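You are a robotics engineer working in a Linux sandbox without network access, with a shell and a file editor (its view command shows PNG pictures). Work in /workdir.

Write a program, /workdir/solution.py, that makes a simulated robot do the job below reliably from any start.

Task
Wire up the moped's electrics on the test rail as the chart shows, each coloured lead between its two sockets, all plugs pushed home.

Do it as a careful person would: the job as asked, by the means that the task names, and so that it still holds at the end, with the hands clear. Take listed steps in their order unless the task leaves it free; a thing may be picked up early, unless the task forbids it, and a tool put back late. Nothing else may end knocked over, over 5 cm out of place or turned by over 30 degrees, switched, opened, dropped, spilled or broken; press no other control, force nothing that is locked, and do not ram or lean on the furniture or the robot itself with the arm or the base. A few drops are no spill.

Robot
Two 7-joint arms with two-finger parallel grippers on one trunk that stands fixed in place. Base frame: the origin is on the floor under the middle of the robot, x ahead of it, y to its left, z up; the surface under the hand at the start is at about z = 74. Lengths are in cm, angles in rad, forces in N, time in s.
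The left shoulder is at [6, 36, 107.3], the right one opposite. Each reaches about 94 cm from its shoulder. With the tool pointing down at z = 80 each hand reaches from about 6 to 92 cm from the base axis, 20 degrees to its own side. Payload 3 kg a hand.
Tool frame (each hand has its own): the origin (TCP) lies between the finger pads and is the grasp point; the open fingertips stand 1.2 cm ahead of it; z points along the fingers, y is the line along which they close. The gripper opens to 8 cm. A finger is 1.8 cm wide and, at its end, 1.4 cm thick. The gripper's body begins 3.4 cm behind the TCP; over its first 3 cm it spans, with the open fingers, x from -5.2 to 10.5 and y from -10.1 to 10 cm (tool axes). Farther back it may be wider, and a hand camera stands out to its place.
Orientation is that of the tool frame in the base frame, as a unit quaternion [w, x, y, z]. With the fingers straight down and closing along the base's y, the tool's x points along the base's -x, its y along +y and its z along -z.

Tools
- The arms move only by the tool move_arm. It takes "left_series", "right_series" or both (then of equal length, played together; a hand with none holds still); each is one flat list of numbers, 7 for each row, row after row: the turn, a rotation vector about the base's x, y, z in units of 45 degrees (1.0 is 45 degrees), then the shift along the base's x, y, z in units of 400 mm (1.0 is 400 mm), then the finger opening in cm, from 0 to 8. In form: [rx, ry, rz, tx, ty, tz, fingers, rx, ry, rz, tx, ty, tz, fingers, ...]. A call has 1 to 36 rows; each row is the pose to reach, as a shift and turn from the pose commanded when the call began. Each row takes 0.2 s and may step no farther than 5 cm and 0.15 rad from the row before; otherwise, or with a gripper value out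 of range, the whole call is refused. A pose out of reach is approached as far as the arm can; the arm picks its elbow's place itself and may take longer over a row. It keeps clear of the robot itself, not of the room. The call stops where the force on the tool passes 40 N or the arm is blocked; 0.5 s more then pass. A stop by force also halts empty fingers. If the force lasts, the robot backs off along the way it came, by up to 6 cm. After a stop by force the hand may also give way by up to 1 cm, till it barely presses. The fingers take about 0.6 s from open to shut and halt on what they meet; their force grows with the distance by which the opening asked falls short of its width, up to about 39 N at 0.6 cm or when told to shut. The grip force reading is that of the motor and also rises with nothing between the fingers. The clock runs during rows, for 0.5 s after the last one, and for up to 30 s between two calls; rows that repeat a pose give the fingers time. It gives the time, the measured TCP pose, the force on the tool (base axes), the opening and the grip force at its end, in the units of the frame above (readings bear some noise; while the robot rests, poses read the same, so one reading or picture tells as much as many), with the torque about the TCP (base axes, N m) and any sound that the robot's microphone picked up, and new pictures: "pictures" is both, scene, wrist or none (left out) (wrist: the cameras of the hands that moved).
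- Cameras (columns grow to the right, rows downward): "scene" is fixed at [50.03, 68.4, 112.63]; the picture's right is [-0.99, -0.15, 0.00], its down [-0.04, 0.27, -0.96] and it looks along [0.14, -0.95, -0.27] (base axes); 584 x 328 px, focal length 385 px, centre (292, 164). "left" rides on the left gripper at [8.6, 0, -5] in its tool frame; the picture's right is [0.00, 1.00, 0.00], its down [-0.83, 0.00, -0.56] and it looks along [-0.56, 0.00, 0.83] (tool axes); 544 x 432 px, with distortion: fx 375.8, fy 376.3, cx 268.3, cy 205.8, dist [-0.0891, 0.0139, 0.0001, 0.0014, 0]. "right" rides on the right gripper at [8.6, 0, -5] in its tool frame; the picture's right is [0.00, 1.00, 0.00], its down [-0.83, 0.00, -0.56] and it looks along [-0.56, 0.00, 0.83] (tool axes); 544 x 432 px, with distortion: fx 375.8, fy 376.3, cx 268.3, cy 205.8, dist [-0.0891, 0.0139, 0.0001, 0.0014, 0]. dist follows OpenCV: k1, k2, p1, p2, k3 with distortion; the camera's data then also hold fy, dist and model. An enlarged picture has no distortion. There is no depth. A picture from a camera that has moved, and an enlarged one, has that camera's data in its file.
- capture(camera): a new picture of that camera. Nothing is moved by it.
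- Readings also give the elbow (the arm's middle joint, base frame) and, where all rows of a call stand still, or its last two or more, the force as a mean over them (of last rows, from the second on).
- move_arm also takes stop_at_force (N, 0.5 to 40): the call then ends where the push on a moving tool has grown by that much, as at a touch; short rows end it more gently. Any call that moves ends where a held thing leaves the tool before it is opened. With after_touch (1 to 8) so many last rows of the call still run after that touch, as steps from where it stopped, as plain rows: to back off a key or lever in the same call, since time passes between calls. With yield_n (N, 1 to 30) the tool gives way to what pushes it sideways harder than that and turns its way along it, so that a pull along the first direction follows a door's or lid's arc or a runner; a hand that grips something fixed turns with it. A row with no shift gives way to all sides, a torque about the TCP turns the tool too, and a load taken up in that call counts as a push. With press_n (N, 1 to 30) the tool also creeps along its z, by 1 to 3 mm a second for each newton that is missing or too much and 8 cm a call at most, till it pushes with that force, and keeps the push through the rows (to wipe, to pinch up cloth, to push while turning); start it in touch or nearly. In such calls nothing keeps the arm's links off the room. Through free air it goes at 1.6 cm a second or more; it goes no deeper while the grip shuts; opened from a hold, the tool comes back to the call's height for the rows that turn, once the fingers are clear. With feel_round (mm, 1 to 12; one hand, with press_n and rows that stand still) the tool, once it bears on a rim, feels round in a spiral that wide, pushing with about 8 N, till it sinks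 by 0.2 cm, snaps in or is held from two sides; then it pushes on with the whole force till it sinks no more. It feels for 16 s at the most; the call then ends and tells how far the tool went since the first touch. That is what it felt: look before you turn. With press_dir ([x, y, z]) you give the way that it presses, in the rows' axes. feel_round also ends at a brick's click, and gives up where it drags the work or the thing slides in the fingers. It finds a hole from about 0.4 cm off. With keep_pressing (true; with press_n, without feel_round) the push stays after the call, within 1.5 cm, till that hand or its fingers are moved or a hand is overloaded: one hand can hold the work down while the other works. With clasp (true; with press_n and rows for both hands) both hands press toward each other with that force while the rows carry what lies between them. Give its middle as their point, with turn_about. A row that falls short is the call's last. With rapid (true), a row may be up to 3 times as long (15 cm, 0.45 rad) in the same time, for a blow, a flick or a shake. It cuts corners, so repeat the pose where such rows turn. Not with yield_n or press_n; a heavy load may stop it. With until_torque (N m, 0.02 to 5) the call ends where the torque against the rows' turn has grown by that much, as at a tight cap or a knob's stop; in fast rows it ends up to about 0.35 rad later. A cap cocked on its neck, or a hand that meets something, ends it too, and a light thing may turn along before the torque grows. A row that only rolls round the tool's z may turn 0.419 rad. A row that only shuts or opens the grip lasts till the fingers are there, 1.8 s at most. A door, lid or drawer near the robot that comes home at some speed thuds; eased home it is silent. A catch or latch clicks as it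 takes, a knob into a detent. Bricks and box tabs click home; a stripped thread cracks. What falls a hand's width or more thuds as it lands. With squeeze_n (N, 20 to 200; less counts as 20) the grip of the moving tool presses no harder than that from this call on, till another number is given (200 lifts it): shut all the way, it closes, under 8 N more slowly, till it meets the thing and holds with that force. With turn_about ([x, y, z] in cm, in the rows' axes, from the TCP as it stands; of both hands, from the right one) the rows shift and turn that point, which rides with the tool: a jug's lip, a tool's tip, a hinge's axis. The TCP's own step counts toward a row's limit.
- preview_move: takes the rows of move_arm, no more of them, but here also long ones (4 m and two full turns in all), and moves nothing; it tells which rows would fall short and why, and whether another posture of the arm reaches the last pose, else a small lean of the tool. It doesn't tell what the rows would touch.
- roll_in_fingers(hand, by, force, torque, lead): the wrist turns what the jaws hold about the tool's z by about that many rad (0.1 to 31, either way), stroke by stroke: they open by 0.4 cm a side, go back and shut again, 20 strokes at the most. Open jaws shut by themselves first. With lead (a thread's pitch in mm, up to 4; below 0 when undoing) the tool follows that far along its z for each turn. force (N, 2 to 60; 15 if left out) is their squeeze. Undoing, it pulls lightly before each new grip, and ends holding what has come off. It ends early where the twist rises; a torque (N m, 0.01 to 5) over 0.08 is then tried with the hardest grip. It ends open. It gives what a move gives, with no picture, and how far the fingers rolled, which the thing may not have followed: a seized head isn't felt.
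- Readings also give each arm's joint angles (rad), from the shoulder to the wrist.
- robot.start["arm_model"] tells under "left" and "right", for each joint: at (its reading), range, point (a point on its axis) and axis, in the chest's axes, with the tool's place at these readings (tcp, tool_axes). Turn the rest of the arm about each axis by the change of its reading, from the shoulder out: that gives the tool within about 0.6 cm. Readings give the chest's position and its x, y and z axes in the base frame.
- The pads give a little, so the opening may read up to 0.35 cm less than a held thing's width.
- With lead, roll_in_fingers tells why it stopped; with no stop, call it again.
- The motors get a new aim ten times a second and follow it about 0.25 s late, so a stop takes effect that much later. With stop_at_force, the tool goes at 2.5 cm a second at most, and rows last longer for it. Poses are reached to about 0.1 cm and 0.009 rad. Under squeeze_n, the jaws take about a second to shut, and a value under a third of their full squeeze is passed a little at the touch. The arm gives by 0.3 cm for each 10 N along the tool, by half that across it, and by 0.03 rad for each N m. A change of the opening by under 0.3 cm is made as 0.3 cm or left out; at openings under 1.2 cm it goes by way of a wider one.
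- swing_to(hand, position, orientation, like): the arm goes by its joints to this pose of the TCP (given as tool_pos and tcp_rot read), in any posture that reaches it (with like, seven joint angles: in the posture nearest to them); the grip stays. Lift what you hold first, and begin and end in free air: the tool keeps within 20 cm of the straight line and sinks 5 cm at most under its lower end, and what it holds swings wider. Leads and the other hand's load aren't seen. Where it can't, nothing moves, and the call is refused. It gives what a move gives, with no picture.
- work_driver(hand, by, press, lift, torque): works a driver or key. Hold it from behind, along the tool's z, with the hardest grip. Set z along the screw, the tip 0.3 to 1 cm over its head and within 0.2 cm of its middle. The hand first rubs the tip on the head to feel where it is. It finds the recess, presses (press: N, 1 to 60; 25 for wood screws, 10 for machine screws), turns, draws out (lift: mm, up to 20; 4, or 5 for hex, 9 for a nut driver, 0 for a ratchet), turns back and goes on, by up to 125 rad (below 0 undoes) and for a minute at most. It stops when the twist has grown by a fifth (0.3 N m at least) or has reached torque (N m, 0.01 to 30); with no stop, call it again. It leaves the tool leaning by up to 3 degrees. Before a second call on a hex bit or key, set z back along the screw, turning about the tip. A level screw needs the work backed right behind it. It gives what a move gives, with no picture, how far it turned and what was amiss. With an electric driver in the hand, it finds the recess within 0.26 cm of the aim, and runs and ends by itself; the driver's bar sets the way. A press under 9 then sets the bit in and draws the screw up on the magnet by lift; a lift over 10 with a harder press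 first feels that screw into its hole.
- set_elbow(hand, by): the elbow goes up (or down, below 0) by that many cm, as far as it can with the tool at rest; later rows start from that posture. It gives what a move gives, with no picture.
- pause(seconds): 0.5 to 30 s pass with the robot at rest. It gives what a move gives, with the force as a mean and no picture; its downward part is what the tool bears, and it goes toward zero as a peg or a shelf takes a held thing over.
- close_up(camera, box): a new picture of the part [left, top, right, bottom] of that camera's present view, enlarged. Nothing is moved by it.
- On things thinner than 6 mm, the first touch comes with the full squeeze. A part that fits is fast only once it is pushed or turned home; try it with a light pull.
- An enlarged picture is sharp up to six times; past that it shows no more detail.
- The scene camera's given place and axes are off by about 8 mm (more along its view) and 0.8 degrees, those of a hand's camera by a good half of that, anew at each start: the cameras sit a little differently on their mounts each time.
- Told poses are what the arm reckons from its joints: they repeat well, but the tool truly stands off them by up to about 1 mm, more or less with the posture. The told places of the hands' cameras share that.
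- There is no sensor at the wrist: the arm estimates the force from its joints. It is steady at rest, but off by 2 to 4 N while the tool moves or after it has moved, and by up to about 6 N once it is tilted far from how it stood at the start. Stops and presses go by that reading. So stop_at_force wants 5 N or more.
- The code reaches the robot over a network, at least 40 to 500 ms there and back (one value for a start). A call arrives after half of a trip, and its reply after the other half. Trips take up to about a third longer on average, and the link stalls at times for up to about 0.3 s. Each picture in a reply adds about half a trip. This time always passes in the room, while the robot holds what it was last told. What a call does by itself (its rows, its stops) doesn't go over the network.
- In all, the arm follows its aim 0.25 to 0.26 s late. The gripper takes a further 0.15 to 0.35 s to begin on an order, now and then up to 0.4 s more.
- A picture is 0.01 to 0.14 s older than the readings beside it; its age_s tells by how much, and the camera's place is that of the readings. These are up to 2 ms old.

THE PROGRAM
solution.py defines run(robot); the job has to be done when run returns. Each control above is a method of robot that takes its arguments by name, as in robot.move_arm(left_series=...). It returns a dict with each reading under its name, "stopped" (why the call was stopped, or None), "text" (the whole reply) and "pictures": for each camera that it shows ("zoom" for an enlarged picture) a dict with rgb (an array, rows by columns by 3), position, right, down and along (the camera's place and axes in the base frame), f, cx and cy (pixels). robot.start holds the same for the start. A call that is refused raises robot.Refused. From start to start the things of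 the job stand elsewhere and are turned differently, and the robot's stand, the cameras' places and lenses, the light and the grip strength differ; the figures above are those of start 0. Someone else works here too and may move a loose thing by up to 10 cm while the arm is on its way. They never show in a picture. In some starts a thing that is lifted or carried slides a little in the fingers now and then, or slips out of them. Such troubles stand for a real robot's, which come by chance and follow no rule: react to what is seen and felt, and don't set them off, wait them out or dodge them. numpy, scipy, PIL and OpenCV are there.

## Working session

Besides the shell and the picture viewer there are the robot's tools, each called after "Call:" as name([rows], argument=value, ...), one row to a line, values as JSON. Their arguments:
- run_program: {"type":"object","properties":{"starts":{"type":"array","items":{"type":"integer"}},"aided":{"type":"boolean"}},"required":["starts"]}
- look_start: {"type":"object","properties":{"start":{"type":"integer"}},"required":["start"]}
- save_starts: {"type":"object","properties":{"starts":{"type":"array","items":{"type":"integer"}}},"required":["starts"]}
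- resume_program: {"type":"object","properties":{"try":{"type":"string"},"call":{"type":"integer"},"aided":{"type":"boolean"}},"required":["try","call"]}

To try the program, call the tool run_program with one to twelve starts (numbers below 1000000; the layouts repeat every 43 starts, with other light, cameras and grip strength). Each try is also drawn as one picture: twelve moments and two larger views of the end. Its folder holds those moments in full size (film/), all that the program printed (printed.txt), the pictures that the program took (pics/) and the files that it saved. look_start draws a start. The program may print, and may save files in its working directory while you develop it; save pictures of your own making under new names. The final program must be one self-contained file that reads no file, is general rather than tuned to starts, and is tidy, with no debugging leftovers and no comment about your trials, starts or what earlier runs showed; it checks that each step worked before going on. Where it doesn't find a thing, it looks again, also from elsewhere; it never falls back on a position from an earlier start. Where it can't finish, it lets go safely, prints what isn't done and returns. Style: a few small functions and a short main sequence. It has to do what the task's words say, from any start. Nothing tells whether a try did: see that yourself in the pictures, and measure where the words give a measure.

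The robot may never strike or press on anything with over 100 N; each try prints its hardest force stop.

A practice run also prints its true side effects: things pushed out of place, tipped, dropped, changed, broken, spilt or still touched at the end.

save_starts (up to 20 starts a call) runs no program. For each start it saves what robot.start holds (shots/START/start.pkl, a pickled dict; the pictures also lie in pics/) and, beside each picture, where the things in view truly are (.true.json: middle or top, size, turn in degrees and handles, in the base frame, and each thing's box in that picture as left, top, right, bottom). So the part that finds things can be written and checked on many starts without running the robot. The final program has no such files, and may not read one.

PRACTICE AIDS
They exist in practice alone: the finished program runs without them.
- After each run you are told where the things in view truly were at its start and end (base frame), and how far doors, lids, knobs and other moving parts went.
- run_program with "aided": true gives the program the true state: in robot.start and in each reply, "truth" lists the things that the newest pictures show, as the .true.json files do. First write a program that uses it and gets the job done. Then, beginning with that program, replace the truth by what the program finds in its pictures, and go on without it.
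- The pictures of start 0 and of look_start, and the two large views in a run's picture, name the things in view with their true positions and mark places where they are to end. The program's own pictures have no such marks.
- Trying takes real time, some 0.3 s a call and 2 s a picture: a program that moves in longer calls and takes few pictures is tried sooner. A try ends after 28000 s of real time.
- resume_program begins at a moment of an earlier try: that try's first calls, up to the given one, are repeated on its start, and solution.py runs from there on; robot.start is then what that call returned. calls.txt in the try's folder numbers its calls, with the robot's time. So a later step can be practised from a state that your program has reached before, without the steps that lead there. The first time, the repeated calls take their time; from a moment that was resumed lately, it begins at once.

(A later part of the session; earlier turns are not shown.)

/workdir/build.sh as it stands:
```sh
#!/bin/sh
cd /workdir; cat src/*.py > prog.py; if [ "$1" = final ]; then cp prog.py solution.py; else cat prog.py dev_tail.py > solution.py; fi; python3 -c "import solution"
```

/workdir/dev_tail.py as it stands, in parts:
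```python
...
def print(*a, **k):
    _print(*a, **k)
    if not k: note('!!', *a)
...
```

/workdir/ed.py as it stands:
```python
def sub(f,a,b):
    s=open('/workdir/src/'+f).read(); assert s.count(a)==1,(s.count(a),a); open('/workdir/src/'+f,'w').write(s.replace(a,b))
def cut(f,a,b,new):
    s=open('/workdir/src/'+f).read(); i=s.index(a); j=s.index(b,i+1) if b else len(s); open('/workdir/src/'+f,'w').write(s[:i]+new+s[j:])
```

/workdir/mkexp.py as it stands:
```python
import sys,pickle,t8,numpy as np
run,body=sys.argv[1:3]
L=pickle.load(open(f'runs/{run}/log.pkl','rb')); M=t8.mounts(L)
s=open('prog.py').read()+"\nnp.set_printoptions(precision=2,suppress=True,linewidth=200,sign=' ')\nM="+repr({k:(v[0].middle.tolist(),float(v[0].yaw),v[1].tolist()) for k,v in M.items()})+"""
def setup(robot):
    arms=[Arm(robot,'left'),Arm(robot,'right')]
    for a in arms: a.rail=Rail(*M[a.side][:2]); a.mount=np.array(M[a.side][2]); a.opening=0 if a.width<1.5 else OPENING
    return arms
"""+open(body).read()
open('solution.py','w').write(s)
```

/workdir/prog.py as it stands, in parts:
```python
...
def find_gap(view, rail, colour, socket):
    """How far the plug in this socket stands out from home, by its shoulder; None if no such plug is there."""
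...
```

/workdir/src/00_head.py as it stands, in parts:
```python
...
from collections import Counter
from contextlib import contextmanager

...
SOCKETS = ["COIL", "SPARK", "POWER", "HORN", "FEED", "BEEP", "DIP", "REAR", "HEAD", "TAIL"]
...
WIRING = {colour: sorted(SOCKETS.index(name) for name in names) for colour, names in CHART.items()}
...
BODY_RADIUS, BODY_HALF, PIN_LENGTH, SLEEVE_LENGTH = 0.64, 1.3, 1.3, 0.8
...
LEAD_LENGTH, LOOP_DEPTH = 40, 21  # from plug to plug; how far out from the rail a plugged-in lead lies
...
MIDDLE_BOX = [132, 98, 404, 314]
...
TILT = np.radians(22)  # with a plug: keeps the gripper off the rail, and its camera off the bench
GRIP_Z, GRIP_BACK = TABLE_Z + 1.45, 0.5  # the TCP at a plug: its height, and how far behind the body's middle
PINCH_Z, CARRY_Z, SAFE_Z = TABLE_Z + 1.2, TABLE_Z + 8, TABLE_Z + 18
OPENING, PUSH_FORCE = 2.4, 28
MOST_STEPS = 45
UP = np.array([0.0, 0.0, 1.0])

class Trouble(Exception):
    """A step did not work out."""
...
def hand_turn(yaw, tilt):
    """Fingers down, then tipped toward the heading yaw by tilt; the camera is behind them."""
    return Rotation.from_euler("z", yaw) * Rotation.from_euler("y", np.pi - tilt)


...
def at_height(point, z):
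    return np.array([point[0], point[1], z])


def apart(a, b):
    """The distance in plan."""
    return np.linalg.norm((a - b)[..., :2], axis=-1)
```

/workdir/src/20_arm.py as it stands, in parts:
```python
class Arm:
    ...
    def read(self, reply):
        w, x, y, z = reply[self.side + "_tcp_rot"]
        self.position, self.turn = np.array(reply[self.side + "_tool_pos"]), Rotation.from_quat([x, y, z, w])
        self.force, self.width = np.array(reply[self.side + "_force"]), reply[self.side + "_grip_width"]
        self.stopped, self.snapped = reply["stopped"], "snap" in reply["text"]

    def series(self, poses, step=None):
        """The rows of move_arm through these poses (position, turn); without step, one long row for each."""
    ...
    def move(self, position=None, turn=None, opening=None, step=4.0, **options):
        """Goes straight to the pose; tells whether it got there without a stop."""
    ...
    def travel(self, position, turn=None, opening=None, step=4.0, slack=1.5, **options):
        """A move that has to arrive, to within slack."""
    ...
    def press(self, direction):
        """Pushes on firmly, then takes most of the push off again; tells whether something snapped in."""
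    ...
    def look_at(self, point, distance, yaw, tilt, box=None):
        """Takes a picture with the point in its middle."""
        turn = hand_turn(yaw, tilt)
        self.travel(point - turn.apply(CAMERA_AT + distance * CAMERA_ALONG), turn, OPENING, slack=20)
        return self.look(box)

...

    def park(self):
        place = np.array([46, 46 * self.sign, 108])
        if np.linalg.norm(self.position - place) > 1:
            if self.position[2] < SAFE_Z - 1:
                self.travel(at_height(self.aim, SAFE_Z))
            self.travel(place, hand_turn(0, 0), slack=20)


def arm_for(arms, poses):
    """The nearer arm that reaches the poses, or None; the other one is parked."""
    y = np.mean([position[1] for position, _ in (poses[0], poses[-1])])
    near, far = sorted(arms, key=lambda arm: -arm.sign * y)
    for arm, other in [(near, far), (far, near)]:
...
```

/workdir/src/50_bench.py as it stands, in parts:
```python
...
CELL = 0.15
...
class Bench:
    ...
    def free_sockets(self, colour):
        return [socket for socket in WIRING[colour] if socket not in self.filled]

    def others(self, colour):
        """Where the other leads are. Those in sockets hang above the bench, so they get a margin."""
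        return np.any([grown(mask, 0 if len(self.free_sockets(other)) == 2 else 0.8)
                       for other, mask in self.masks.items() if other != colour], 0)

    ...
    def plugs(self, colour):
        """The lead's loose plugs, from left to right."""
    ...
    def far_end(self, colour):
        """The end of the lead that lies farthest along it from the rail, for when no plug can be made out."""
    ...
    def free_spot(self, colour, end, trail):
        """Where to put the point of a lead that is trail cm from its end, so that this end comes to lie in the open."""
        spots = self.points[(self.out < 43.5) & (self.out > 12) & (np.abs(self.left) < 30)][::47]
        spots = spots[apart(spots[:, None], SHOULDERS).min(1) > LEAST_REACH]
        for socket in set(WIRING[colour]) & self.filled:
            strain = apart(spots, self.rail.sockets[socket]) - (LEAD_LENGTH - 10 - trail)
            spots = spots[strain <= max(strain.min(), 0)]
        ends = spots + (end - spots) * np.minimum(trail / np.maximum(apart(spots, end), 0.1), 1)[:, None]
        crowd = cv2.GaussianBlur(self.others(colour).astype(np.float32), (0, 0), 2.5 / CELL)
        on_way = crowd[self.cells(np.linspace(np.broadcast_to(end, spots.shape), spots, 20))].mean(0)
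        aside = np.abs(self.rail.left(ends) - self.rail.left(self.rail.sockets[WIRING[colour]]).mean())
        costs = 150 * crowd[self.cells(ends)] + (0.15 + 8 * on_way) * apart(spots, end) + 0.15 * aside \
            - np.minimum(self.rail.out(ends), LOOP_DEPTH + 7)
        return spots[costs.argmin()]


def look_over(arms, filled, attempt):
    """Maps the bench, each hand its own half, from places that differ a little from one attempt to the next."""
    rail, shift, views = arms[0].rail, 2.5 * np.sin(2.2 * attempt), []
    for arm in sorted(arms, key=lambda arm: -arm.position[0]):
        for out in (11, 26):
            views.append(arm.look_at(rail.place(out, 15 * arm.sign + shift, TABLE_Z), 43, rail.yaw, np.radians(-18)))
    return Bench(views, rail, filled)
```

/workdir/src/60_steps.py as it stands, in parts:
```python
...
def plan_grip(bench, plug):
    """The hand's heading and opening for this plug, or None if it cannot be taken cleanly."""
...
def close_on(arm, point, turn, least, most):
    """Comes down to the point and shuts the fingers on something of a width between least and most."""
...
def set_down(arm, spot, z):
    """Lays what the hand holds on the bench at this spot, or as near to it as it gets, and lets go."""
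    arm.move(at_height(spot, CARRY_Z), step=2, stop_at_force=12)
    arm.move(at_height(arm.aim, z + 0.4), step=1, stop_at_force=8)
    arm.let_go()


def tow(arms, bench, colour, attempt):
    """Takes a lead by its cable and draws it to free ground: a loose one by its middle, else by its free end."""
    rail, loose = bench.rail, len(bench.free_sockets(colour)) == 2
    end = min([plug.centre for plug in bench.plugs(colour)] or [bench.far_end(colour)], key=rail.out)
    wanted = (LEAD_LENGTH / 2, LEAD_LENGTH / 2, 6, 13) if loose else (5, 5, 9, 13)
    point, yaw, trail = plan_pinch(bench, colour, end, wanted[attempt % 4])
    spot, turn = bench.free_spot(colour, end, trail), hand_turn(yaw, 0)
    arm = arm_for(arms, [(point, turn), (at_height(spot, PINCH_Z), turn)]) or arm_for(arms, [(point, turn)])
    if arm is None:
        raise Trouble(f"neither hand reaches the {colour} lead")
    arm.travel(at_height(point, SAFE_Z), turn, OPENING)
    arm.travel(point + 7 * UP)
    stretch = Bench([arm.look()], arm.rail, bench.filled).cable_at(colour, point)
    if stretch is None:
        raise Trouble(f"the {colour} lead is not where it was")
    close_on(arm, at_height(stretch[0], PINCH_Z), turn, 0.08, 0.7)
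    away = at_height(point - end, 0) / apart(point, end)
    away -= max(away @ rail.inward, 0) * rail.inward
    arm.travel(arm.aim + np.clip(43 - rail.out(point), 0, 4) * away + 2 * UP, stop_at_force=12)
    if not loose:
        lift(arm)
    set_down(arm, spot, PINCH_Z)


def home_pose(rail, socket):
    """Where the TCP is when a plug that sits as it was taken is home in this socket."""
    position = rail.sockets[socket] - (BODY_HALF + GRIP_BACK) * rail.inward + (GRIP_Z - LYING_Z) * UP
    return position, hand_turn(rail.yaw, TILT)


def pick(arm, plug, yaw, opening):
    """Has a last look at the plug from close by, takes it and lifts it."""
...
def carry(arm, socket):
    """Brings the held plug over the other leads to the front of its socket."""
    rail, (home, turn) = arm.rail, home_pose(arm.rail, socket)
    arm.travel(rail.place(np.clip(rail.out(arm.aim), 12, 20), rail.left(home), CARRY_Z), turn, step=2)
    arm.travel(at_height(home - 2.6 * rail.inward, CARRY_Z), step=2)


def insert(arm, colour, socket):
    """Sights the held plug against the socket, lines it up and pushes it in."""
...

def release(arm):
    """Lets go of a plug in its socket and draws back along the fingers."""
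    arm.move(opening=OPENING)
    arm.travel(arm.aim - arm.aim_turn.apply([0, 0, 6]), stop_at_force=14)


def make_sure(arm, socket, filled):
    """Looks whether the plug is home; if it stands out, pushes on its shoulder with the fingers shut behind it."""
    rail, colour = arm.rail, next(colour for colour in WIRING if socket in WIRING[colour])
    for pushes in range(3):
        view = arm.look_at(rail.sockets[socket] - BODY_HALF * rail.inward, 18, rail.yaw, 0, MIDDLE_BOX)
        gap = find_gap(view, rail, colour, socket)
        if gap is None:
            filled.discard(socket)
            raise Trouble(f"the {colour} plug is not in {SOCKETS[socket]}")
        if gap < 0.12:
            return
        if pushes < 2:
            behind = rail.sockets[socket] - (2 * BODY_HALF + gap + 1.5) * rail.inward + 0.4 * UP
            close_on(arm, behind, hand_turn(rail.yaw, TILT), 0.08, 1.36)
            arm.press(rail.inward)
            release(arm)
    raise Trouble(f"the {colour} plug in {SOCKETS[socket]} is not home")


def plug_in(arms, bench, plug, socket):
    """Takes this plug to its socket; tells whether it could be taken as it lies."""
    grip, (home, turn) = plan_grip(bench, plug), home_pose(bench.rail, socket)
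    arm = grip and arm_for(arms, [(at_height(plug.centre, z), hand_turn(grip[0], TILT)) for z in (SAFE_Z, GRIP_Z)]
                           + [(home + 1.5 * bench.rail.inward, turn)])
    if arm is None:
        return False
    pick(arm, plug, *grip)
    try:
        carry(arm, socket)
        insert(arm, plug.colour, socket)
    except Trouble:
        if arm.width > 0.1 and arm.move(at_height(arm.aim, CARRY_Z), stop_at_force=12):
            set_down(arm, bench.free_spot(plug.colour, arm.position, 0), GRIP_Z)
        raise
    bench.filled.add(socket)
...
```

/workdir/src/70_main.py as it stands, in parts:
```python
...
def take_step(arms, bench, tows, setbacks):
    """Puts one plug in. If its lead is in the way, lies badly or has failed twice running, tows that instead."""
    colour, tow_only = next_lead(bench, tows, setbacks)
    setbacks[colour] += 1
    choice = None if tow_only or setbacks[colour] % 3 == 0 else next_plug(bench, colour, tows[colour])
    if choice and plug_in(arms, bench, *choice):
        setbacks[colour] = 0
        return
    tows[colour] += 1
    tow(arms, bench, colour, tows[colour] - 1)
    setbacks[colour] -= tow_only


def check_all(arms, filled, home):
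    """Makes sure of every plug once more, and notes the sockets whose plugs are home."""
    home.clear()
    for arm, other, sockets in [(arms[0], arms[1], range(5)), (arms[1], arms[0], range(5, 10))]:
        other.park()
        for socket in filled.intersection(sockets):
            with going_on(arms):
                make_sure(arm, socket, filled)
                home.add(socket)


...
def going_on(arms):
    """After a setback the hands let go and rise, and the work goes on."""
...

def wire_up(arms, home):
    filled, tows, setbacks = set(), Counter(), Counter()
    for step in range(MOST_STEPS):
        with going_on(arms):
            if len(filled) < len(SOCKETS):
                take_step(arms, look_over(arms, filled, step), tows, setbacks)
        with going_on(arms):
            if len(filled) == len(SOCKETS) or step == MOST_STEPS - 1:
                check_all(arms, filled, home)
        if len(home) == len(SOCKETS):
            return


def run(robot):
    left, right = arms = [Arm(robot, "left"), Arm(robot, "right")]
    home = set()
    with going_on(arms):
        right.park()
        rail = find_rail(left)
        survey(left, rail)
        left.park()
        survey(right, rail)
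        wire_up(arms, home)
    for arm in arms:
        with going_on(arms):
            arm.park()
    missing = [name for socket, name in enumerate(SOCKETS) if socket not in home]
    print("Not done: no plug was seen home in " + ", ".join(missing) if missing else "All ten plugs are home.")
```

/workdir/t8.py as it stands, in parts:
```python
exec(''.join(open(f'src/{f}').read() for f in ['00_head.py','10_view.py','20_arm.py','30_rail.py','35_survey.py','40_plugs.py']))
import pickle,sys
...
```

View /workdir/tmp/a.png

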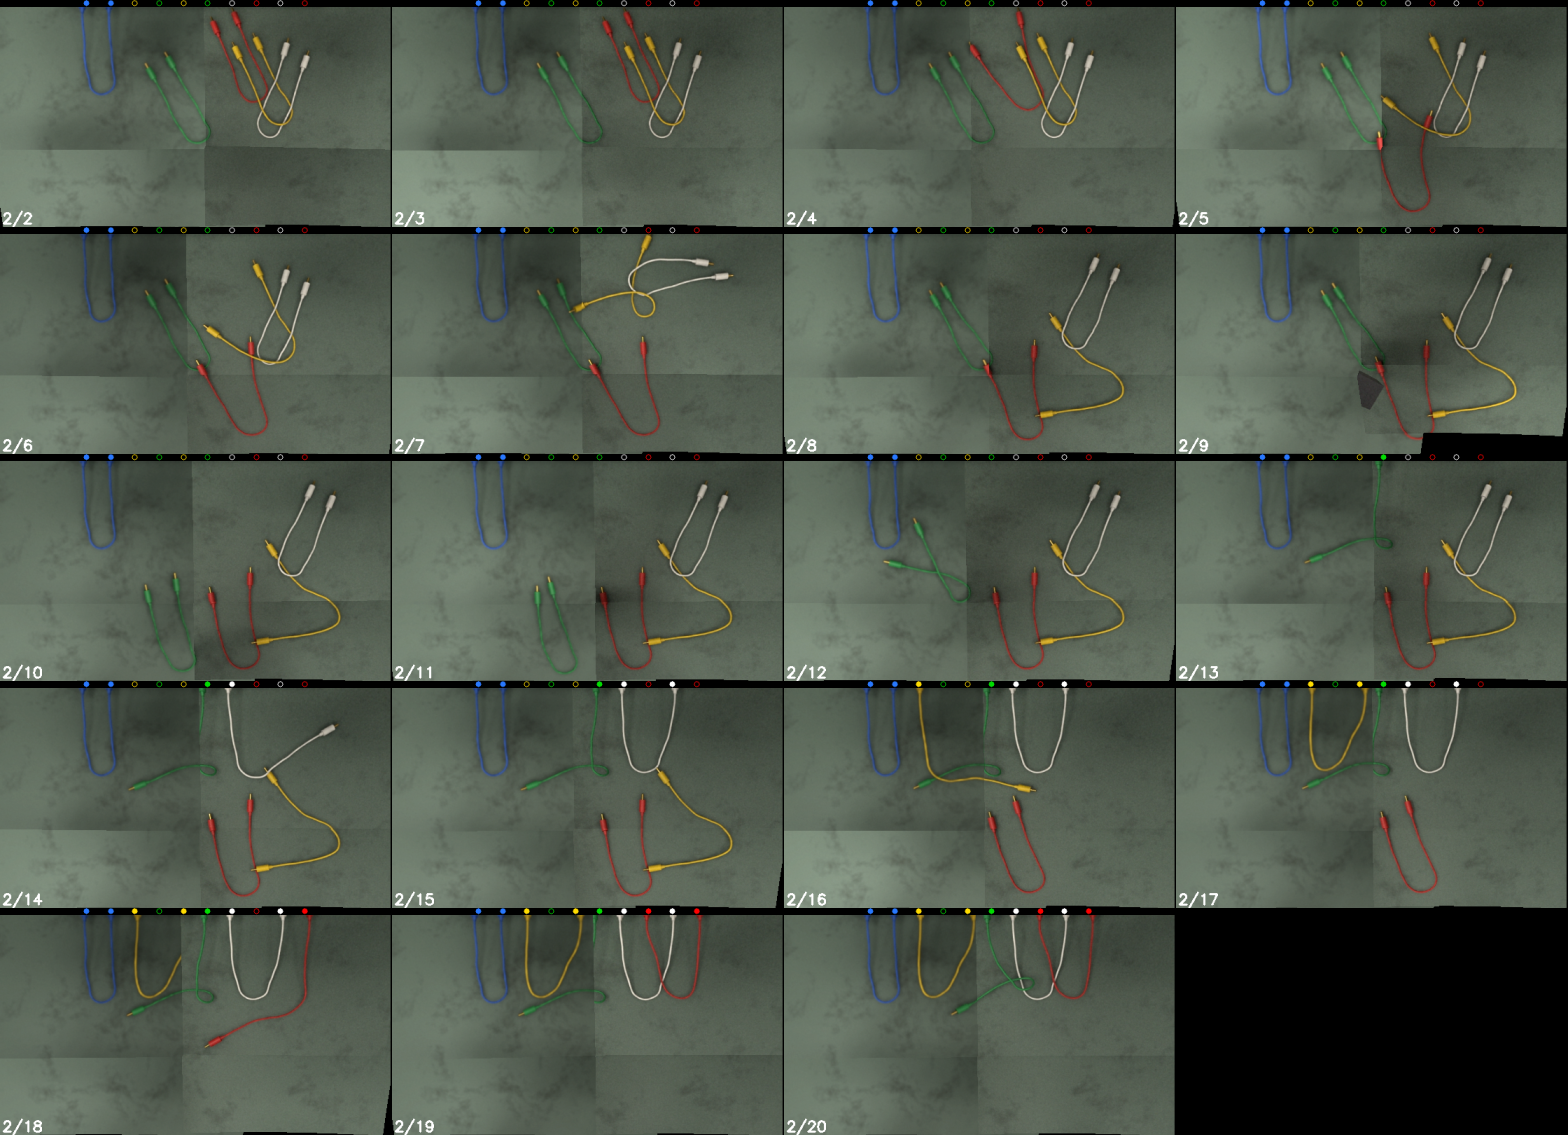

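```bash
cd /workdir && cp -r src old/src_v2 && python3 - <<'E'
from ed import *
sub('00_head.py','from contextlib import contextmanager','from contextlib import contextmanager, suppress')
sub('00_head.py','''MOST_STEPS = 45
''','''EASY_POSTURE = [0, -0.4, 0, 2.4, 0, 1.1, 0]  # the joint angles of a parked arm, roughly
HOME_GAP, STUCK_GAP = 0.12, 0.38  # between a plug's body and the rail
MOST_STEPS = 45
''')
sub('20_arm.py','''        self.stopped, self.snapped = reply["stopped"], "snap" in reply["text"]
''','''        self.stopped, self.snapped = reply["stopped"], "snap" in reply["text"]
        self.twisted = np.abs(reply[self.side + "_joint angles"])[[0, 2]].max() > 1.1
''')
sub('20_arm.py','''    def park(self):
        place = np.array([46, 46 * self.sign, 108])
''','''    def park(self):
        """Goes aside, and there untwists the arm if its joints have wandered."""
        place = np.array([46.0, 46.0 * self.sign, 108.0])
''')
sub('20_arm.py','''            self.travel(place, hand_turn(0, 0), slack=20)
''','''            self.travel(place, hand_turn(0, 0), slack=20)
        if self.twisted:
            with suppress(self.robot.Refused):
                self.read(self.robot.swing_to(hand=self.side, position=place.tolist(), orientation=[0, 0, 1, 0],
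                                              like=EASY_POSTURE))
                self.aim, self.aim_turn = self.position, self.turn
''')
sub('50_bench.py','''    for arm in sorted(arms, key=lambda arm: -arm.position[0]):
''','''    for arm in sorted(arms, key=lambda arm: arm.sign * arm.position[1]):
        if arm.twisted:
            arm.park()
''')
sub('50_bench.py','''        crowd = cv2.GaussianBlur(self.others(colour).astype(np.float32), (0, 0), 2.5 / CELL)
''','''        staying = self.others(colour) | self.masks[colour] & (trail < LEAD_LENGTH / 3)
        crowd = cv2.GaussianBlur(staying.astype(np.float32), (0, 0), 2.5 / CELL)
''')
sub('60_steps.py','''def tow(arms, bench, colour, attempt):
    """Takes a lead by its cable and draws it to free ground: a loose one by its middle, else by its free end."""
    rail, loose = bench.rail, len(bench.free_sockets(colour)) == 2
    end = min([plug.centre for plug in bench.plugs(colour)] or [bench.far_end(colour)], key=rail.out)
    wanted = (LEAD_LENGTH / 2, LEAD_LENGTH / 2, 6, 13) if loose else (5, 5, 9, 13)
''','''def tow(arms, bench, colour, in_way, attempt):
    """Draws a lead to free ground by its cable: by the middle, or by one end if the other is beside it or plugged in."""
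    rail, loose = bench.rail, len(bench.free_sockets(colour)) == 2
    ends = [plug.centre for plug in bench.plugs(colour)] or [bench.far_end(colour)]
    end, paired = min(ends, key=rail.out), len(ends) == 2 and apart(*ends) < 4
    whole = loose and (in_way or not paired)
    wanted = (LEAD_LENGTH / 2, LEAD_LENGTH / 2, 6, 13) if whole else (5, 5, 9, 13)
''')
cut('60_steps.py','def release(arm):',None,'''def release(arm):
    """Lets go of a plug in its socket and draws back along the fingers."""
    arm.move(opening=OPENING)
    arm.travel(arm.aim - arm.aim_turn.apply([0, 0, 6]), stop_at_force=14)


def deliver(arm, bench, colour, socket):
    """Leaves the held plug in its socket; if that fails, lays it down again."""
    try:
        carry(arm, socket)
        insert(arm, colour, socket)
    except Trouble:
        if arm.width > 0.1 and arm.move(at_height(arm.aim, CARRY_Z), stop_at_force=12):
            set_down(arm, bench.free_spot(colour, arm.position, 0), GRIP_Z)
        raise
    bench.filled.add(socket)
    release(arm)


def push_on(arm, socket, gap):
    """Pushes on the shoulder of a plug in its socket, with the fingers shut behind it."""
    behind = arm.rail.sockets[socket] - (2 * BODY_HALF + gap + 1.5) * arm.rail.inward + 0.4 * UP
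    close_on(arm, behind, hand_turn(arm.rail.yaw, TILT), 0.08, 1.36)
    arm.press(arm.rail.inward)
    release(arm)


def unplug(arm, socket, gap):
    """Takes a plug by its body and draws it out of its socket."""
    home, turn = home_pose(arm.rail, socket)
    close_on(arm, home - gap * arm.rail.inward, turn, 0.95, 1.36)
    arm.travel(home - 2.6 * arm.rail.inward, step=0.3)


def make_sure(arm, bench, socket):
    """Looks whether the plug is home. One that is nearly home is pushed on; one that is stuck is put in anew."""
    rail, colour, pushed = arm.rail, next(colour for colour in WIRING if socket in WIRING[colour]), False
    for _ in range(5):
        view = arm.look_at(rail.sockets[socket] - BODY_HALF * rail.inward, 18, rail.yaw, 0, MIDDLE_BOX)
        gap = find_gap(view, rail, colour, socket)
        if gap is None:
            bench.filled.discard(socket)
            raise Trouble(f"the {colour} plug is not in {SOCKETS[socket]}")
        if gap < HOME_GAP:
            return
        pushed = gap < STUCK_GAP and not pushed
        if pushed:
            push_on(arm, socket, gap)
        else:
            unplug(arm, socket, gap)
            bench.filled.discard(socket)
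            deliver(arm, bench, colour, socket)
    raise Trouble(f"the {colour} plug was not seen home in {SOCKETS[socket]}")


def plug_in(arms, bench, plug, socket):
    """Takes this plug to its socket; tells whether it could be taken as it lies."""
    grip, (home, turn) = plan_grip(bench, plug), home_pose(bench.rail, socket)
    arm = grip and arm_for(arms, [(at_height(plug.centre, z), hand_turn(grip[0], TILT)) for z in (SAFE_Z, GRIP_Z)]
                           + [(home + 1.5 * bench.rail.inward, turn)])
    if arm is None:
        return False
    pick(arm, plug, *grip)
    deliver(arm, bench, plug.colour, socket)
    make_sure(arm, bench, socket)
    return True


''')
sub('70_main.py','tow(arms, bench, colour, tows[colour] - 1)','tow(arms, bench, colour, tow_only, tows[colour] - 1)')
sub('70_main.py','def check_all(arms, filled, home):','def check_all(arms, bench, home):')
sub('70_main.py','in filled.intersection(sockets)','in bench.filled.intersection(sockets)')
sub('70_main.py','make_sure(arm, socket, filled)','make_sure(arm, bench, socket)')
cut('70_main.py','def wire_up(','def run(','''def wire_up(arms, home):
    filled, tows, setbacks = set(), Counter(), Counter()
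    for step in range(MOST_STEPS):
        with going_on(arms):
            bench = look_over(arms, filled, step)
            if len(filled) < len(SOCKETS) and step < MOST_STEPS - 1:
                take_step(arms, bench, tows, setbacks)
            if len(filled) == len(SOCKETS) or step == MOST_STEPS - 1:
                check_all(arms, bench, home)
        if len(home) == len(SOCKETS):
            return


''')
E
./build.sh; cat > tmp/e2.py <<'E'
def run(robot):
    arms=setup(robot)
    for arm,likes in [(arms[1],[[-1.5,-1.0,1.0,2.4,0.8,1.4,-0.9],[2.19,0.53,-2.5,2.47,0.33,1.13,-0.53],[-2.1,1.0,2.1,2.4,-0.8,1.4,0.4],[1.3,-1.4,-1.1,2.4,-1.1,1.8,0.6]]),(arms[0],[[1.3,-1.4,-1.1,2.4,-1.1,1.8,0.6],[2.1,0.6,-2.4,2.5,0.4,1.1,-0.6],[-2.1,1.0,2.1,2.4,-0.8,1.4,0.4],[2.8,0.4,-2.8,2.4,-2.8,-0.5,2]])]:
        arm.park()
        for like in likes:
            for l in (like,EASY_POSTURE):
                try:
                    r=robot.swing_to(hand=arm.side,position=[46,46*arm.sign,108],orientation=[0,0,1,0],like=l)
                    print(arm.side,r['clock'],np.array(r[arm.side+'_joint angles']),r[arm.side+'_tool_pos'],r['stopped'])
                except robot.Refused as e: print('refused',str(e)[:200])
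E
python3 mkexp.py 012_start0 tmp/e2.py
```

```text
(no output)
```

Call:
run_program(starts=[0])

```text
start 0: the program ran to its end; ended at 70 s after 18 calls; force stops 0; side effects: none; picture: runs/014_start0/film.png
truly, at the start (base frame, cm): blue lead middle [56.9, 13.1, 74.3]; blue plug middle [67.7, 15.2, 74.6], turned -92.0 degrees; blue plug middle [67.6, 10.4, 74.6], turned -92.0 degrees; yellow lead middle [54.3, -22.6, 74.3]; yellow plug middle [65.1, -20.4, 74.6], turned -91.0 degrees; yellow plug middle [65.0, -25.2, 74.6], turned -91.0 degrees; green lead middle [55.8, 6.0, 74.3]; green plug middle [66.8, 5.3, 74.6], turned -106.0 degrees; green plug middle [65.5, 0.7, 74.6], turned -106.0 degrees; white lead middle [57.7, -36.1, 74.3]; white plug middle [66.2, -29.1, 74.6], turned -63.0 degrees; white plug middle [68.4, -33.4, 74.6], turned -63.0 degrees; red lead middle [54.5, -7.1, 74.3]; red plug middle [65.5, -6.9, 74.6], turned -101.0 degrees; red plug middle [64.5, -11.6, 74.6], turned -101.0 degrees; wiring chart middle [93.2, -5.7, 95.8], turned -94.0 degrees
truly, at the end (base frame, cm): blue lead middle [56.9, 13.1, 74.3]; blue plug middle [67.7, 15.2, 74.6], turned -92.0 degrees; blue plug middle [67.6, 10.4, 74.6], turned -92.0 degrees; yellow lead middle [54.3, -22.6, 74.3]; yellow plug middle [65.1, -20.4, 74.6], turned -91.0 degrees; yellow plug middle [65.0, -25.2, 74.6], turned -91.0 degrees; green lead middle [55.8, 6.0, 74.3]; green plug middle [66.8, 5.3, 74.6], turned -106.0 degrees; green plug middle [65.5, 0.7, 74.6], turned -106.0 degrees; white lead middle [57.7, -36.1, 74.3]; white plug middle [66.2, -29.1, 74.6], turned -63.0 degrees; white plug middle [68.4, -33.4, 74.6], turned -63.0 degrees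; red lead middle [54.5, -7.1, 74.3]; red plug middle [65.5, -6.9, 74.6], turned -101.0 degrees; red plug middle [64.5, -11.6, 74.6], turned -101.0 degrees; new bush middle [54.5, 44.0, 75.2], turned -90.0 degrees
right 4.5 [-1.46 -0.88  1.01  2.43  0.74  1.36 -0.85] [45.98, -46.03, 108.03] None
right 7.7 [-0.1  -0.43 -0.14  2.48 -0.07  1.08 -0.2 ] [45.97, -45.98, 108.01] None
right 13.6 [ 2.11  0.56 -2.43  2.47  0.4   1.15 -0.57] [46.02, -45.97, 107.96] None
right 19.1 [-0.09 -0.42 -0.15  2.48 -0.07  1.08 -0.19] [45.98, -46.03, 107.99] None
right 24.2 [-2.09  0.98  2.1   2.41 -0.81  1.43  0.43] [46.0, -46.0, 108.0] None
right 29.2 [-0.09 -0.43 -0.14  2.48 -0.07  1.08 -0.19] [45.99, -46.0, 108.0] None
right 32.4 [ 1.26 -1.31 -1.07  2.37 -1.02  1.71  0.6 ] [46.05, -45.99, 108.04] None
right 35.6 [-0.09 -0.42 -0.14  2.48 -0.07  1.08 -0.19] [46.03, -46.02, 108.07] None
left 41.3 [ 1.26 -1.31 -1.07  2.37 -1.02  1.71  0.6 ] [46.07, 45.98, 107.95] None
left 44.5 [-0.09 -0.42 -0.14  2.48 -0.07  1.08 -0.19] [46.0, 46.03, 108.0] None
left 49.4 [ 2.01  0.61 -2.35  2.46  0.45  1.18 -0.62] [46.0, 46.01, 108.03] None
left 54.3 [-0.1  -0.42 -0.14  2.48 -0.07  1.08 -0.19] [46.01, 46.02, 108.0] None
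left 59.3 [-2.1   0.98  2.1   2.42 -0.81  1.42  0.42] [45.98, 46.08, 107.99] None
left 64.2 [-0.11 -0.42 -0.12  2.48 -0.06  1.08 -0.19] [46.03, 45.99, 108.05] None
left 67.1 [ 1.03 -0.96 -1.04  2.42 -0.8   1.42  0.42] [46.01, 45.95, 108.0] None
left 69.9 [-0.09 -0.42 -0.14  2.48 -0.07  1.09 -0.18] [45.97, 45.97, 108.02] None
```

```bash
cd /workdir && ./build.sh
```

```text
(no output)
```

Call:
run_program(starts=[1,3,6,7,8,9,10,12])

```text
start 1: the program ran to its end; ended at 848 s after 504 calls; force stops 0; side effects: none; picture: runs/015_start1/film.png
truly, at the start (base frame, cm): blue lead middle [61.0, 22.2, 74.3]; blue plug middle [72.1, 22.5, 74.6], turned -101.0 degrees; blue plug middle [71.2, 17.8, 74.6], turned -101.0 degrees; yellow lead middle [55.8, -8.9, 74.3]; yellow plug middle [66.8, -10.0, 74.6], turned -106.0 degrees; yellow plug middle [65.2, -14.6, 74.6], turned -110.0 degrees; green lead middle [60.8, 4.2, 74.3]; green plug middle [68.6, 12.1, 74.6], turned -56.0 degrees; green plug middle [71.2, 8.1, 74.6], turned -58.0 degrees; white lead middle [58.9, -24.9, 74.3]; white plug middle [69.1, -20.5, 74.6], turned -80.0 degrees; white plug middle [70.0, -25.2, 74.6], turned -80.0 degrees; red lead middle [59.8, -1.5, 74.4]; red plug middle [70.9, -1.2, 74.6], turned -97.0 degrees; red plug middle [69.9, -5.1, 74.6], turned -97.0 degrees; new bush middle [54.5, 48.0, 75.2], turned -90.0 degrees
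truly, at the end (base frame, cm): blue lead middle [62.9, 21.7, 76.0]; blue plug middle [73.4, 23.4, 78.0], turned -90.0 degrees; blue plug middle [73.4, 18.2, 78.0], turned -90.0 degrees; yellow lead middle [63.1, 8.6, 76.0]; yellow plug middle [73.4, 13.0, 78.0], turned -90.0 degrees; green lead middle [63.0, 2.5, 76.0]; green plug middle [73.4, 7.8, 78.0], turned -90.0 degrees; white lead middle [63.0, -12.9, 76.0]; white plug middle [73.4, -7.8, 78.0], turned -90.0 degrees; white plug middle [73.4, -18.2, 78.0], turned -90.0 degrees; red lead middle [63.2, -18.8, 76.0]; red plug middle [73.4, -13.0, 77.9], turned -91.0 degrees; red plug middle [73.4, -23.4, 78.0], turned -90.0 degrees; new bush middle [54.5, 48.0, 75.2], turned -90.0 degrees; new bush middle [60.5, 48.0, 75.2], turned -90.0 degrees; cracked bush middle [67.5, 49.0, 75.2], turned -90.0 degrees
All ten plugs are home.

start 3: the program ran to its end; ended at 1451 s after 765 calls; force stops 1, the hardest at 40 N; side effects: lm yellow lead is still touched; picture: runs/015_start3/film.png
truly, at the start (base frame, cm): blue lead middle [61.2, 20.2, 74.4]; blue plug middle [71.3, 24.8, 74.6], turned -78.0 degrees; blue plug middle [72.2, 20.2, 74.6], turned -79.0 degrees; yellow lead middle [54.4, -5.8, 74.4]; yellow plug middle [65.3, -8.3, 74.6], turned -110.0 degrees; yellow plug middle [63.2, -12.0, 74.6], turned -117.0 degrees; green lead middle [57.0, 14.6, 74.4]; green plug middle [67.8, 12.9, 74.6], turned -109.0 degrees; green plug middle [66.3, 8.6, 74.6], turned -112.0 degrees; white lead middle [53.7, -18.2, 74.3]; white plug middle [64.4, -20.9, 74.6], turned -117.0 degrees; white plug middle [62.3, -25.2, 74.6], turned -117.0 degrees; red lead middle [61.1, -7.7, 74.3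]; red plug middle [72.1, -8.1, 74.6], turned -106.0 degrees; red plug middle [70.9, -12.8, 74.6], turned -105.0 degrees; wiring chart middle [91.1, 0.3, 95.8], turned -88.0 degrees
truly, at the end (base frame, cm): blue lead middle [62.9, 21.1, 76.1]; blue plug middle [73.4, 23.4, 78.0], turned -90.0 degrees; blue plug middle [73.4, 18.2, 78.0], turned -90.0 degrees; yellow lead middle [44.0, 42.9, 97.9]; yellow plug middle [50.8, 45.8, 104.1], turned -179.0 degrees; yellow plug middle [44.4, 43.7, 79.6], turned -132.0 degrees; green lead middle [63.1, 3.3, 75.9]; green plug middle [73.4, 7.8, 78.0], turned -90.0 degrees; green plug middle [73.4, -2.6, 78.0], turned -90.0 degrees; white lead middle [63.0, -12.8, 76.1]; white plug middle [73.4, -7.8, 78.0], turned -90.0 degrees; white plug middle [73.4, -18.2, 78.0], turned -90.0 degrees; red lead middle [60.8, 5.8, 75.2]; red plug middle [63.8, 15.9, 74.7], turned -37.0 degrees; red plug middle [60.2, 14.1, 74.8], turned 9.0 degrees; new bush middle [54.5, 48.0, 75.2], turned -90.0 degrees
Setback: no free place to take the yellow lead by
Setback: no free place to take the yellow lead by
Setback: no free place to take the yellow lead by
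Setback: no free place to take the yellow lead by
Setback: no free place to take the yellow lead by
Setback: the red lead is not where it was
Setback: the red lead is not where it was
Setback: no free place to take the red lead by
Setback: no free place to take the red lead by
Setback: no free place to take the red lead by
Setback: no free place to take the red lead by
Setback: no free place to take the red lead by
Setback: the yellow lead is not where it was
Setback: the yellow lead is not where it was
Setback: no free place to take the yellow lead by
Setback: the yellow lead is not where it was
Setback: the yellow lead is not where it was
Setback: no free place to take the red lead by
Setback: no free place to take the red lead by
Setback: no free place to take the red lead by
Setback: no free place to take the red lead by
Setback: no free place to take the red lead by
Setback: the yellow plug is not where it was
Setback: the yellow plug is not where it was
Setback: the yellow lead is not where it was
Setback: the yellow lead is not where it was
Setback: the yellow lead is not where it was
Setback: no free place to take the red lead by
Not done: no plug was seen home in POWER, FEED, REAR, TAIL

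start 6: the program ran to its end; ended at 674 s after 404 calls; force stops 2, the hardest at 40 N; side effects: none; picture: runs/015_start6/film.png
truly, at the start (base frame, cm): blue lead middle [64.2, 26.1, 74.3]; blue plug middle [75.3, 25.5, 74.6], turned -105.0 degrees; blue plug middle [74.0, 20.9, 74.6], turned -105.0 degrees; yellow lead middle [63.3, -11.4, 74.3]; yellow plug middle [74.3, -10.4, 74.6], turned -97.0 degrees; yellow plug middle [73.7, -15.1, 74.6], turned -97.0 degrees; green lead middle [57.3, 13.6, 74.3]; green plug middle [68.3, 12.0, 74.6], turned -111.0 degrees; green plug middle [66.5, 7.5, 74.6], turned -111.0 degrees; white lead middle [54.8, -23.7, 74.3]; white plug middle [64.5, -18.4, 74.6], turned -74.0 degrees; white plug middle [65.8, -23.0, 74.6], turned -74.0 degrees; red lead middle [66.1, 14.6, 74.4]; red plug middle [77.0, 12.7, 74.6], turned -112.0 degrees; red plug middle [75.2, 8.3, 74.6], turned -112.0 degrees; wiring chart middle [95.1, -0.3, 95.8], turned -94.0 degrees
truly, at the end (base frame, cm): blue lead middle [67.9, 20.6, 76.1]; blue plug middle [78.4, 23.4, 78.0], turned -90.0 degrees; blue plug middle [78.4, 18.2, 78.0], turned -90.0 degrees; yellow lead middle [68.1, 8.5, 76.1]; yellow plug middle [78.4, 13.0, 78.0], turned -90.0 degrees; yellow plug middle [78.4, 2.6, 78.0], turned -90.0 degrees; green lead middle [68.1, 3.2, 76.2]; green plug middle [78.4, -2.6, 78.0], turned 90.0 degrees; green plug middle [78.4, 7.8, 78.0], turned 90.0 degrees; white lead middle [68.0, -12.9, 76.1]; white plug middle [78.4, -7.8, 78.0], turned -90.0 degrees; white plug middle [78.4, -18.2, 78.0], turned -90.0 degrees; red lead middle [68.0, -18.2, 76.1]; red plug middle [78.5, -13.0, 78.0], turned -90.0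 degrees; red plug middle [78.4, -23.4, 78.0], turned -90.0 degrees; new bush middle [59.5, 48.0, 75.2], turned -90.0 degrees
All ten plugs are home.

start 7: the program ran to its end; ended at 1031 s after 607 calls; force stops 0; side effects: none; picture: runs/015_start7/film.png
truly, at the start (base frame, cm): blue lead middle [51.6, 29.1, 74.3]; blue plug middle [62.2, 32.3, 74.6], turned -86.0 degrees; blue plug middle [62.6, 27.5, 74.6], turned -86.0 degrees; yellow lead middle [56.6, 3.2, 74.3]; yellow plug middle [67.6, 2.7, 74.6], turned -105.0 degrees; yellow plug middle [66.3, -1.9, 74.6], turned -105.0 degrees; green lead middle [58.3, 22.2, 74.3]; green plug middle [69.2, 24.0, 74.6], turned -94.0 degrees; green plug middle [68.9, 19.2, 74.6], turned -94.0 degrees; white lead middle [58.1, -18.0, 74.3]; white plug middle [67.7, -12.6, 74.6], turned -73.0 degrees; white plug middle [69.1, -17.2, 74.6], turned -73.0 degrees; red lead middle [55.4, 13.8, 74.3]; red plug middle [66.3, 15.0, 74.6], turned -96.0 degrees; red plug middle [65.8, 10.2, 74.6], turned -96.0 degrees; new bush middle [54.5, 58.0, 75.2], turned -90.0 degrees
truly, at the end (base frame, cm): blue lead middle [71.8, 29.4, 81.5]; blue plug middle [73.4, 33.4, 78.0], turned -90.0 degrees; blue plug middle [73.4, 28.2, 78.0], turned 90.0 degrees; yellow lead middle [63.5, 17.9, 77.1]; yellow plug middle [73.4, 23.0, 78.0], turned -92.0 degrees; yellow plug middle [73.4, 12.6, 78.0], turned 90.0 degrees; green lead middle [63.0, 12.5, 76.1]; green plug middle [73.4, 17.8, 78.0], turned -90.0 degrees; green plug middle [73.4, 7.4, 78.0], turned -90.0 degrees; white lead middle [63.0, -3.0, 76.1]; white plug middle [73.4, 2.2, 78.0], turned -90.0 degrees; white plug middle [73.4,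 -8.2, 78.0], turned -90.0 degrees; red lead middle [63.0, -8.4, 76.1]; red plug middle [73.4, -3.0, 78.0], turned -90.0 degrees; red plug middle [73.4, -13.4, 78.0], turned -90.0 degrees; new bush middle [60.5, 58.0, 75.2], turned -90.0 degrees
Setback: the blue plug did not go into SPARK
Setback: the left hand did not get to its place (it fell short)
Setback: the left hand did not get to its place (it fell short)
All ten plugs are home.

start 8: the program ran to its end; ended at 2029 s after 1062 calls; force stops 0; side effects: none; picture: runs/015_start8/film.png
truly, at the start (base frame, cm): blue lead middle [54.2, 29.5, 74.3]; blue plug middle [64.7, 26.1, 74.6], turned -121.0 degrees; blue plug middle [62.3, 22.0, 74.6], turned -120.0 degrees; yellow lead middle [56.5, -12.2, 74.3]; yellow plug middle [65.2, -5.4, 74.6], turned -65.0 degrees; yellow plug middle [67.2, -9.8, 74.6], turned -65.0 degrees; green lead middle [51.3, 10.9, 74.3]; green plug middle [61.3, 15.6, 74.6], turned -77.0 degrees; green plug middle [62.3, 10.9, 74.6], turned -77.0 degrees; white lead middle [58.9, -19.6, 74.3]; white plug middle [69.0, -15.2, 74.6], turned -79.0 degrees; white plug middle [70.0, -19.9, 74.6], turned -79.0 degrees; red lead middle [59.2, 5.1, 74.3]; red plug middle [70.1, 6.9, 74.6], turned -93.0 degrees; red plug middle [69.8, 2.1, 74.6], turned -93.0 degrees; new bush middle [60.5, 53.0, 75.2], turned -90.0 degrees
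truly, at the end (base frame, cm): blue lead middle [38.1, 14.6, 74.9]; blue plug middle [47.8, 14.4, 74.7], turned -105.0 degrees; blue plug middle [44.9, 22.2, 75.0], turned -29.0 degrees; yellow lead middle [36.1, 15.7, 74.3]; yellow plug middle [47.7, 21.3, 74.7], turned -82.0 degrees; yellow plug middle [44.1, 5.1, 74.7], turned -129.0 degrees; green lead middle [57.4, 2.5, 78.3]; green plug middle [49.6, 3.6, 74.7], turned 40.0 degrees; green plug middle [73.4, 2.4, 78.0], turned -90.0 degrees; white lead middle [63.0, -7.9, 76.1]; white plug middle [73.4, -2.8, 78.0], turned -90.0 degrees; white plug middle [73.4, -13.2, 78.0], turned -90.0 degrees; red lead middle [63.2, -14.5, 76.4]; red plug middle [73.4, -8.0, 78.0], turned -90.0 degrees; red plug middle [73.4, -18.4, 78.0], turned -90.0 degrees; cracked bush middle [67.5, 54.0, 75.2], turned -90.0 degrees
Setback: the blue plug sits badly in the fingers
Setback: the left hand did not get to its place (it fell short)
Setback: the blue plug sits badly in the fingers
Setback: the left hand did not get to its place (it fell short)
Setback: the green plug sits badly in the fingers
Setback: the green plug sits badly in the fingers
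Setback: the green plug sits badly in the fingers
Setback: the green plug sits badly in the fingers
Setback: the fingers came down on something
Setback: the yellow plug sits badly in the fingers
Setback: the yellow plug sits badly in the fingers
Setback: the green plug sits badly in the fingers
Setback: the green plug sits badly in the fingers
Setback: the green lead is not where it was
Setback: the blue plug sits badly in the fingers
Setback: the left hand did not get to its place (it fell short)
Setback: the left hand did not get to its place (it fell short)
Setback: the left hand did not get to its place (it fell short)
Setback: the left hand did not get to its place (it fell short)
Setback: the left hand did not get to its place (it fell short)
Not done: no plug was seen home in COIL, SPARK, POWER, HORN, FEED, BEEP, DIP, REAR, HEAD, TAIL

start 9: the program ran to its end; ended at 826 s after 516 calls; force stops 0; side effects: none; picture: runs/015_start9/film.png
truly, at the start (base frame, cm): blue lead middle [53.2, 21.0, 74.3]; blue plug middle [64.3, 21.8, 74.6], turned -99.0 degrees; blue plug middle [63.6, 17.0, 74.6], turned -99.0 degrees; yellow lead middle [58.7, -14.4, 74.3]; yellow plug middle [68.3, -9.0, 74.6], turned -74.0 degrees; yellow plug middle [69.7, -13.6, 74.6], turned -73.0 degrees; green lead middle [60.2, 10.8, 74.3]; green plug middle [71.2, 10.7, 74.6], turned -103.0 degrees; green plug middle [70.1, 6.0, 74.6], turned -103.0 degrees; white lead middle [55.8, -18.2, 74.4]; white plug middle [66.2, -21.4, 74.6], turned -116.0 degrees; white plug middle [63.9, -26.1, 74.6], turned -123.0 degrees; red lead middle [58.3, 1.1, 74.3]; red plug middle [69.3, 1.9, 74.6], turned -98.0 degrees; red plug middle [68.6, -2.8, 74.6], turned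 -98.0 degrees; wiring chart middle [91.3, -9.0, 95.8], turned -84.0 degrees
truly, at the end (base frame, cm): blue lead middle [63.0, 21.7, 76.1]; blue plug middle [73.4, 23.4, 78.0], turned -90.0 degrees; blue plug middle [73.4, 18.2, 78.0], turned -90.0 degrees; yellow lead middle [63.1, 7.9, 76.0]; yellow plug middle [73.4, 13.0, 78.0], turned -90.0 degrees; yellow plug middle [73.4, 2.6, 78.0], turned -90.0 degrees; green lead middle [63.4, 1.5, 76.0]; green plug middle [73.4, 7.8, 78.0], turned -90.0 degrees; green plug middle [73.4, -2.6, 78.0], turned -90.0 degrees; white lead middle [63.0, -12.8, 76.1]; white plug middle [73.4, -7.8, 78.0], turned -90.0 degrees; white plug middle [73.4, -18.2, 78.0], turned -90.0 degrees; red lead middle [63.1, -18.6, 76.0]; red plug middle [73.4, -13.0, 78.0], turned -90.0 degrees; red plug middle [73.4, -23.4, 78.0], turned -90.0 degrees; new bush middle [54.5, 48.0, 75.2], turned -90.0 degrees
Setback: the green plug sits badly in the fingers
All ten plugs are home.

start 10: the program ran to its end; ended at 847 s after 500 calls; force stops 1, the hardest at 40 N; side effects: none; picture: runs/015_start10/film.png
truly, at the start (base frame, cm): blue lead middle [60.1, 23.3, 74.3]; blue plug middle [71.1, 24.3, 74.6], turned -97.0 degrees; blue plug middle [70.5, 19.5, 74.6], turned -97.0 degrees; yellow lead middle [54.1, -7.5, 74.3]; yellow plug middle [65.0, -9.4, 74.6], turned -112.0 degrees; yellow plug middle [63.2, -13.8, 74.6], turned -112.0 degrees; green lead middle [60.2, 6.4, 74.4]; green plug middle [68.8, 13.2, 74.6], turned -64.0 degrees; green plug middle [70.9, 8.9, 74.6], turned -65.0 degrees; white lead middle [60.7, -27.0, 74.3]; white plug middle [70.3, -21.5, 74.6], turned -73.0 degrees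; white plug middle [71.7, -26.1, 74.6], turned -73.0 degrees; red lead middle [57.9, 1.3, 74.3]; red plug middle [68.4, 4.4, 74.7], turned -86.0 degrees; red plug middle [68.8, -0.4, 74.6], turned -86.0 degrees; wiring chart middle [90.2, -4.1, 95.8], turned -90.0 degrees
truly, at the end (base frame, cm): blue lead middle [63.0, 21.9, 76.0]; blue plug middle [73.4, 23.4, 78.0], turned -90.0 degrees; blue plug middle [73.4, 18.2, 78.0], turned -90.0 degrees; yellow lead middle [63.1, 8.6, 76.0]; yellow plug middle [73.4, 13.0, 78.0], turned -90.0 degrees; yellow plug middle [73.4, 2.6, 78.0], turned -90.0 degrees; green lead middle [63.1, 2.9, 76.0]; green plug middle [73.4, 7.8, 78.0], turned -90.0 degrees; green plug middle [73.4, -2.6, 78.0], turned -90.0 degrees; white lead middle [63.0, -13.4, 76.2]; white plug middle [73.4, -7.8, 78.0], turned -90.0 degrees; white plug middle [73.5, -18.2, 78.0], turned -90.0 degrees; red lead middle [63.2, -16.7, 76.1]; red plug middle [73.4, -13.0, 78.0], turned -91.0 degrees; red plug middle [73.4, -23.3, 78.0], turned -92.0 degrees; new bush middle [54.5, 48.0, 75.2], turned -90.0 degrees
Setback: the blue plug sits badly in the fingers
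All ten plugs are home.

start 12: the program ran to its end; ended at 680 s after 387 calls; force stops 0; side effects: none; picture: runs/015_start12/film.png
truly, at the start (base frame, cm): blue lead middle [58.9, 22.7, 74.3]; blue plug middle [69.7, 25.0, 74.6], turned -90.0 degrees; blue plug middle [69.7, 20.2, 74.6], turned -90.0 degrees; yellow lead middle [50.3, -7.3, 74.3]; yellow plug middle [60.9, -4.5, 74.6], turned -88.0 degrees; yellow plug middle [61.1, -9.3, 74.6], turned -88.0 degrees; green lead middle [54.5, 13.4, 74.3]; green plug middle [65.4, 11.5, 74.6], turned -113.0 degrees; green plug middle [63.5, 7.1, 74.6], turned -113.0 degrees; white lead middle [56.2, -29.9, 74.3]; white plug middle [64.2, -22.3, 74.6], turned -59.0 degrees; white plug middle [66.7, -26.5, 74.6], turned -59.0 degrees; red lead middle [61.0, -12.8, 74.3]; red plug middle [70.9, -7.9, 74.6], turned -76.0 degrees; red plug middle [72.0, -12.6, 74.6], turned -76.0 degrees; wiring chart middle [90.0, -2.4, 95.8], turned -94.0 degrees
truly, at the end (base frame, cm): blue lead middle [62.9, 20.5, 76.1]; blue plug middle [73.4, 23.4, 78.0], turned -90.0 degrees; blue plug middle [73.4, 18.2, 78.0], turned -90.0 degrees; yellow lead middle [63.1, 8.3, 76.0]; yellow plug middle [73.4, 13.0, 78.0], turned -90.0 degrees; yellow plug middle [73.4, 2.6, 78.0], turned -90.0 degrees; green lead middle [63.0, 2.5, 76.0]; green plug middle [73.4, 7.8, 78.0], turned -90.0 degrees; green plug middle [73.4, -2.6, 78.0], turned -90.0 degrees; white lead middle [63.0, -12.8, 76.0]; white plug middle [73.4, -7.8, 78.0], turned -90.0 degrees; white plug middle [73.4, -18.2, 78.0], turned -90.0 degrees; red lead middle [63.1, -18.9, 76.1]; red plug middle [73.4, -13.0, 78.0], turned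 -90.0 degrees; red plug middle [73.4, -23.4, 78.0], turned -90.0 degrees; new bush middle [54.5, 48.0, 75.2], turned -90.0 degrees
All ten plugs are home.
```

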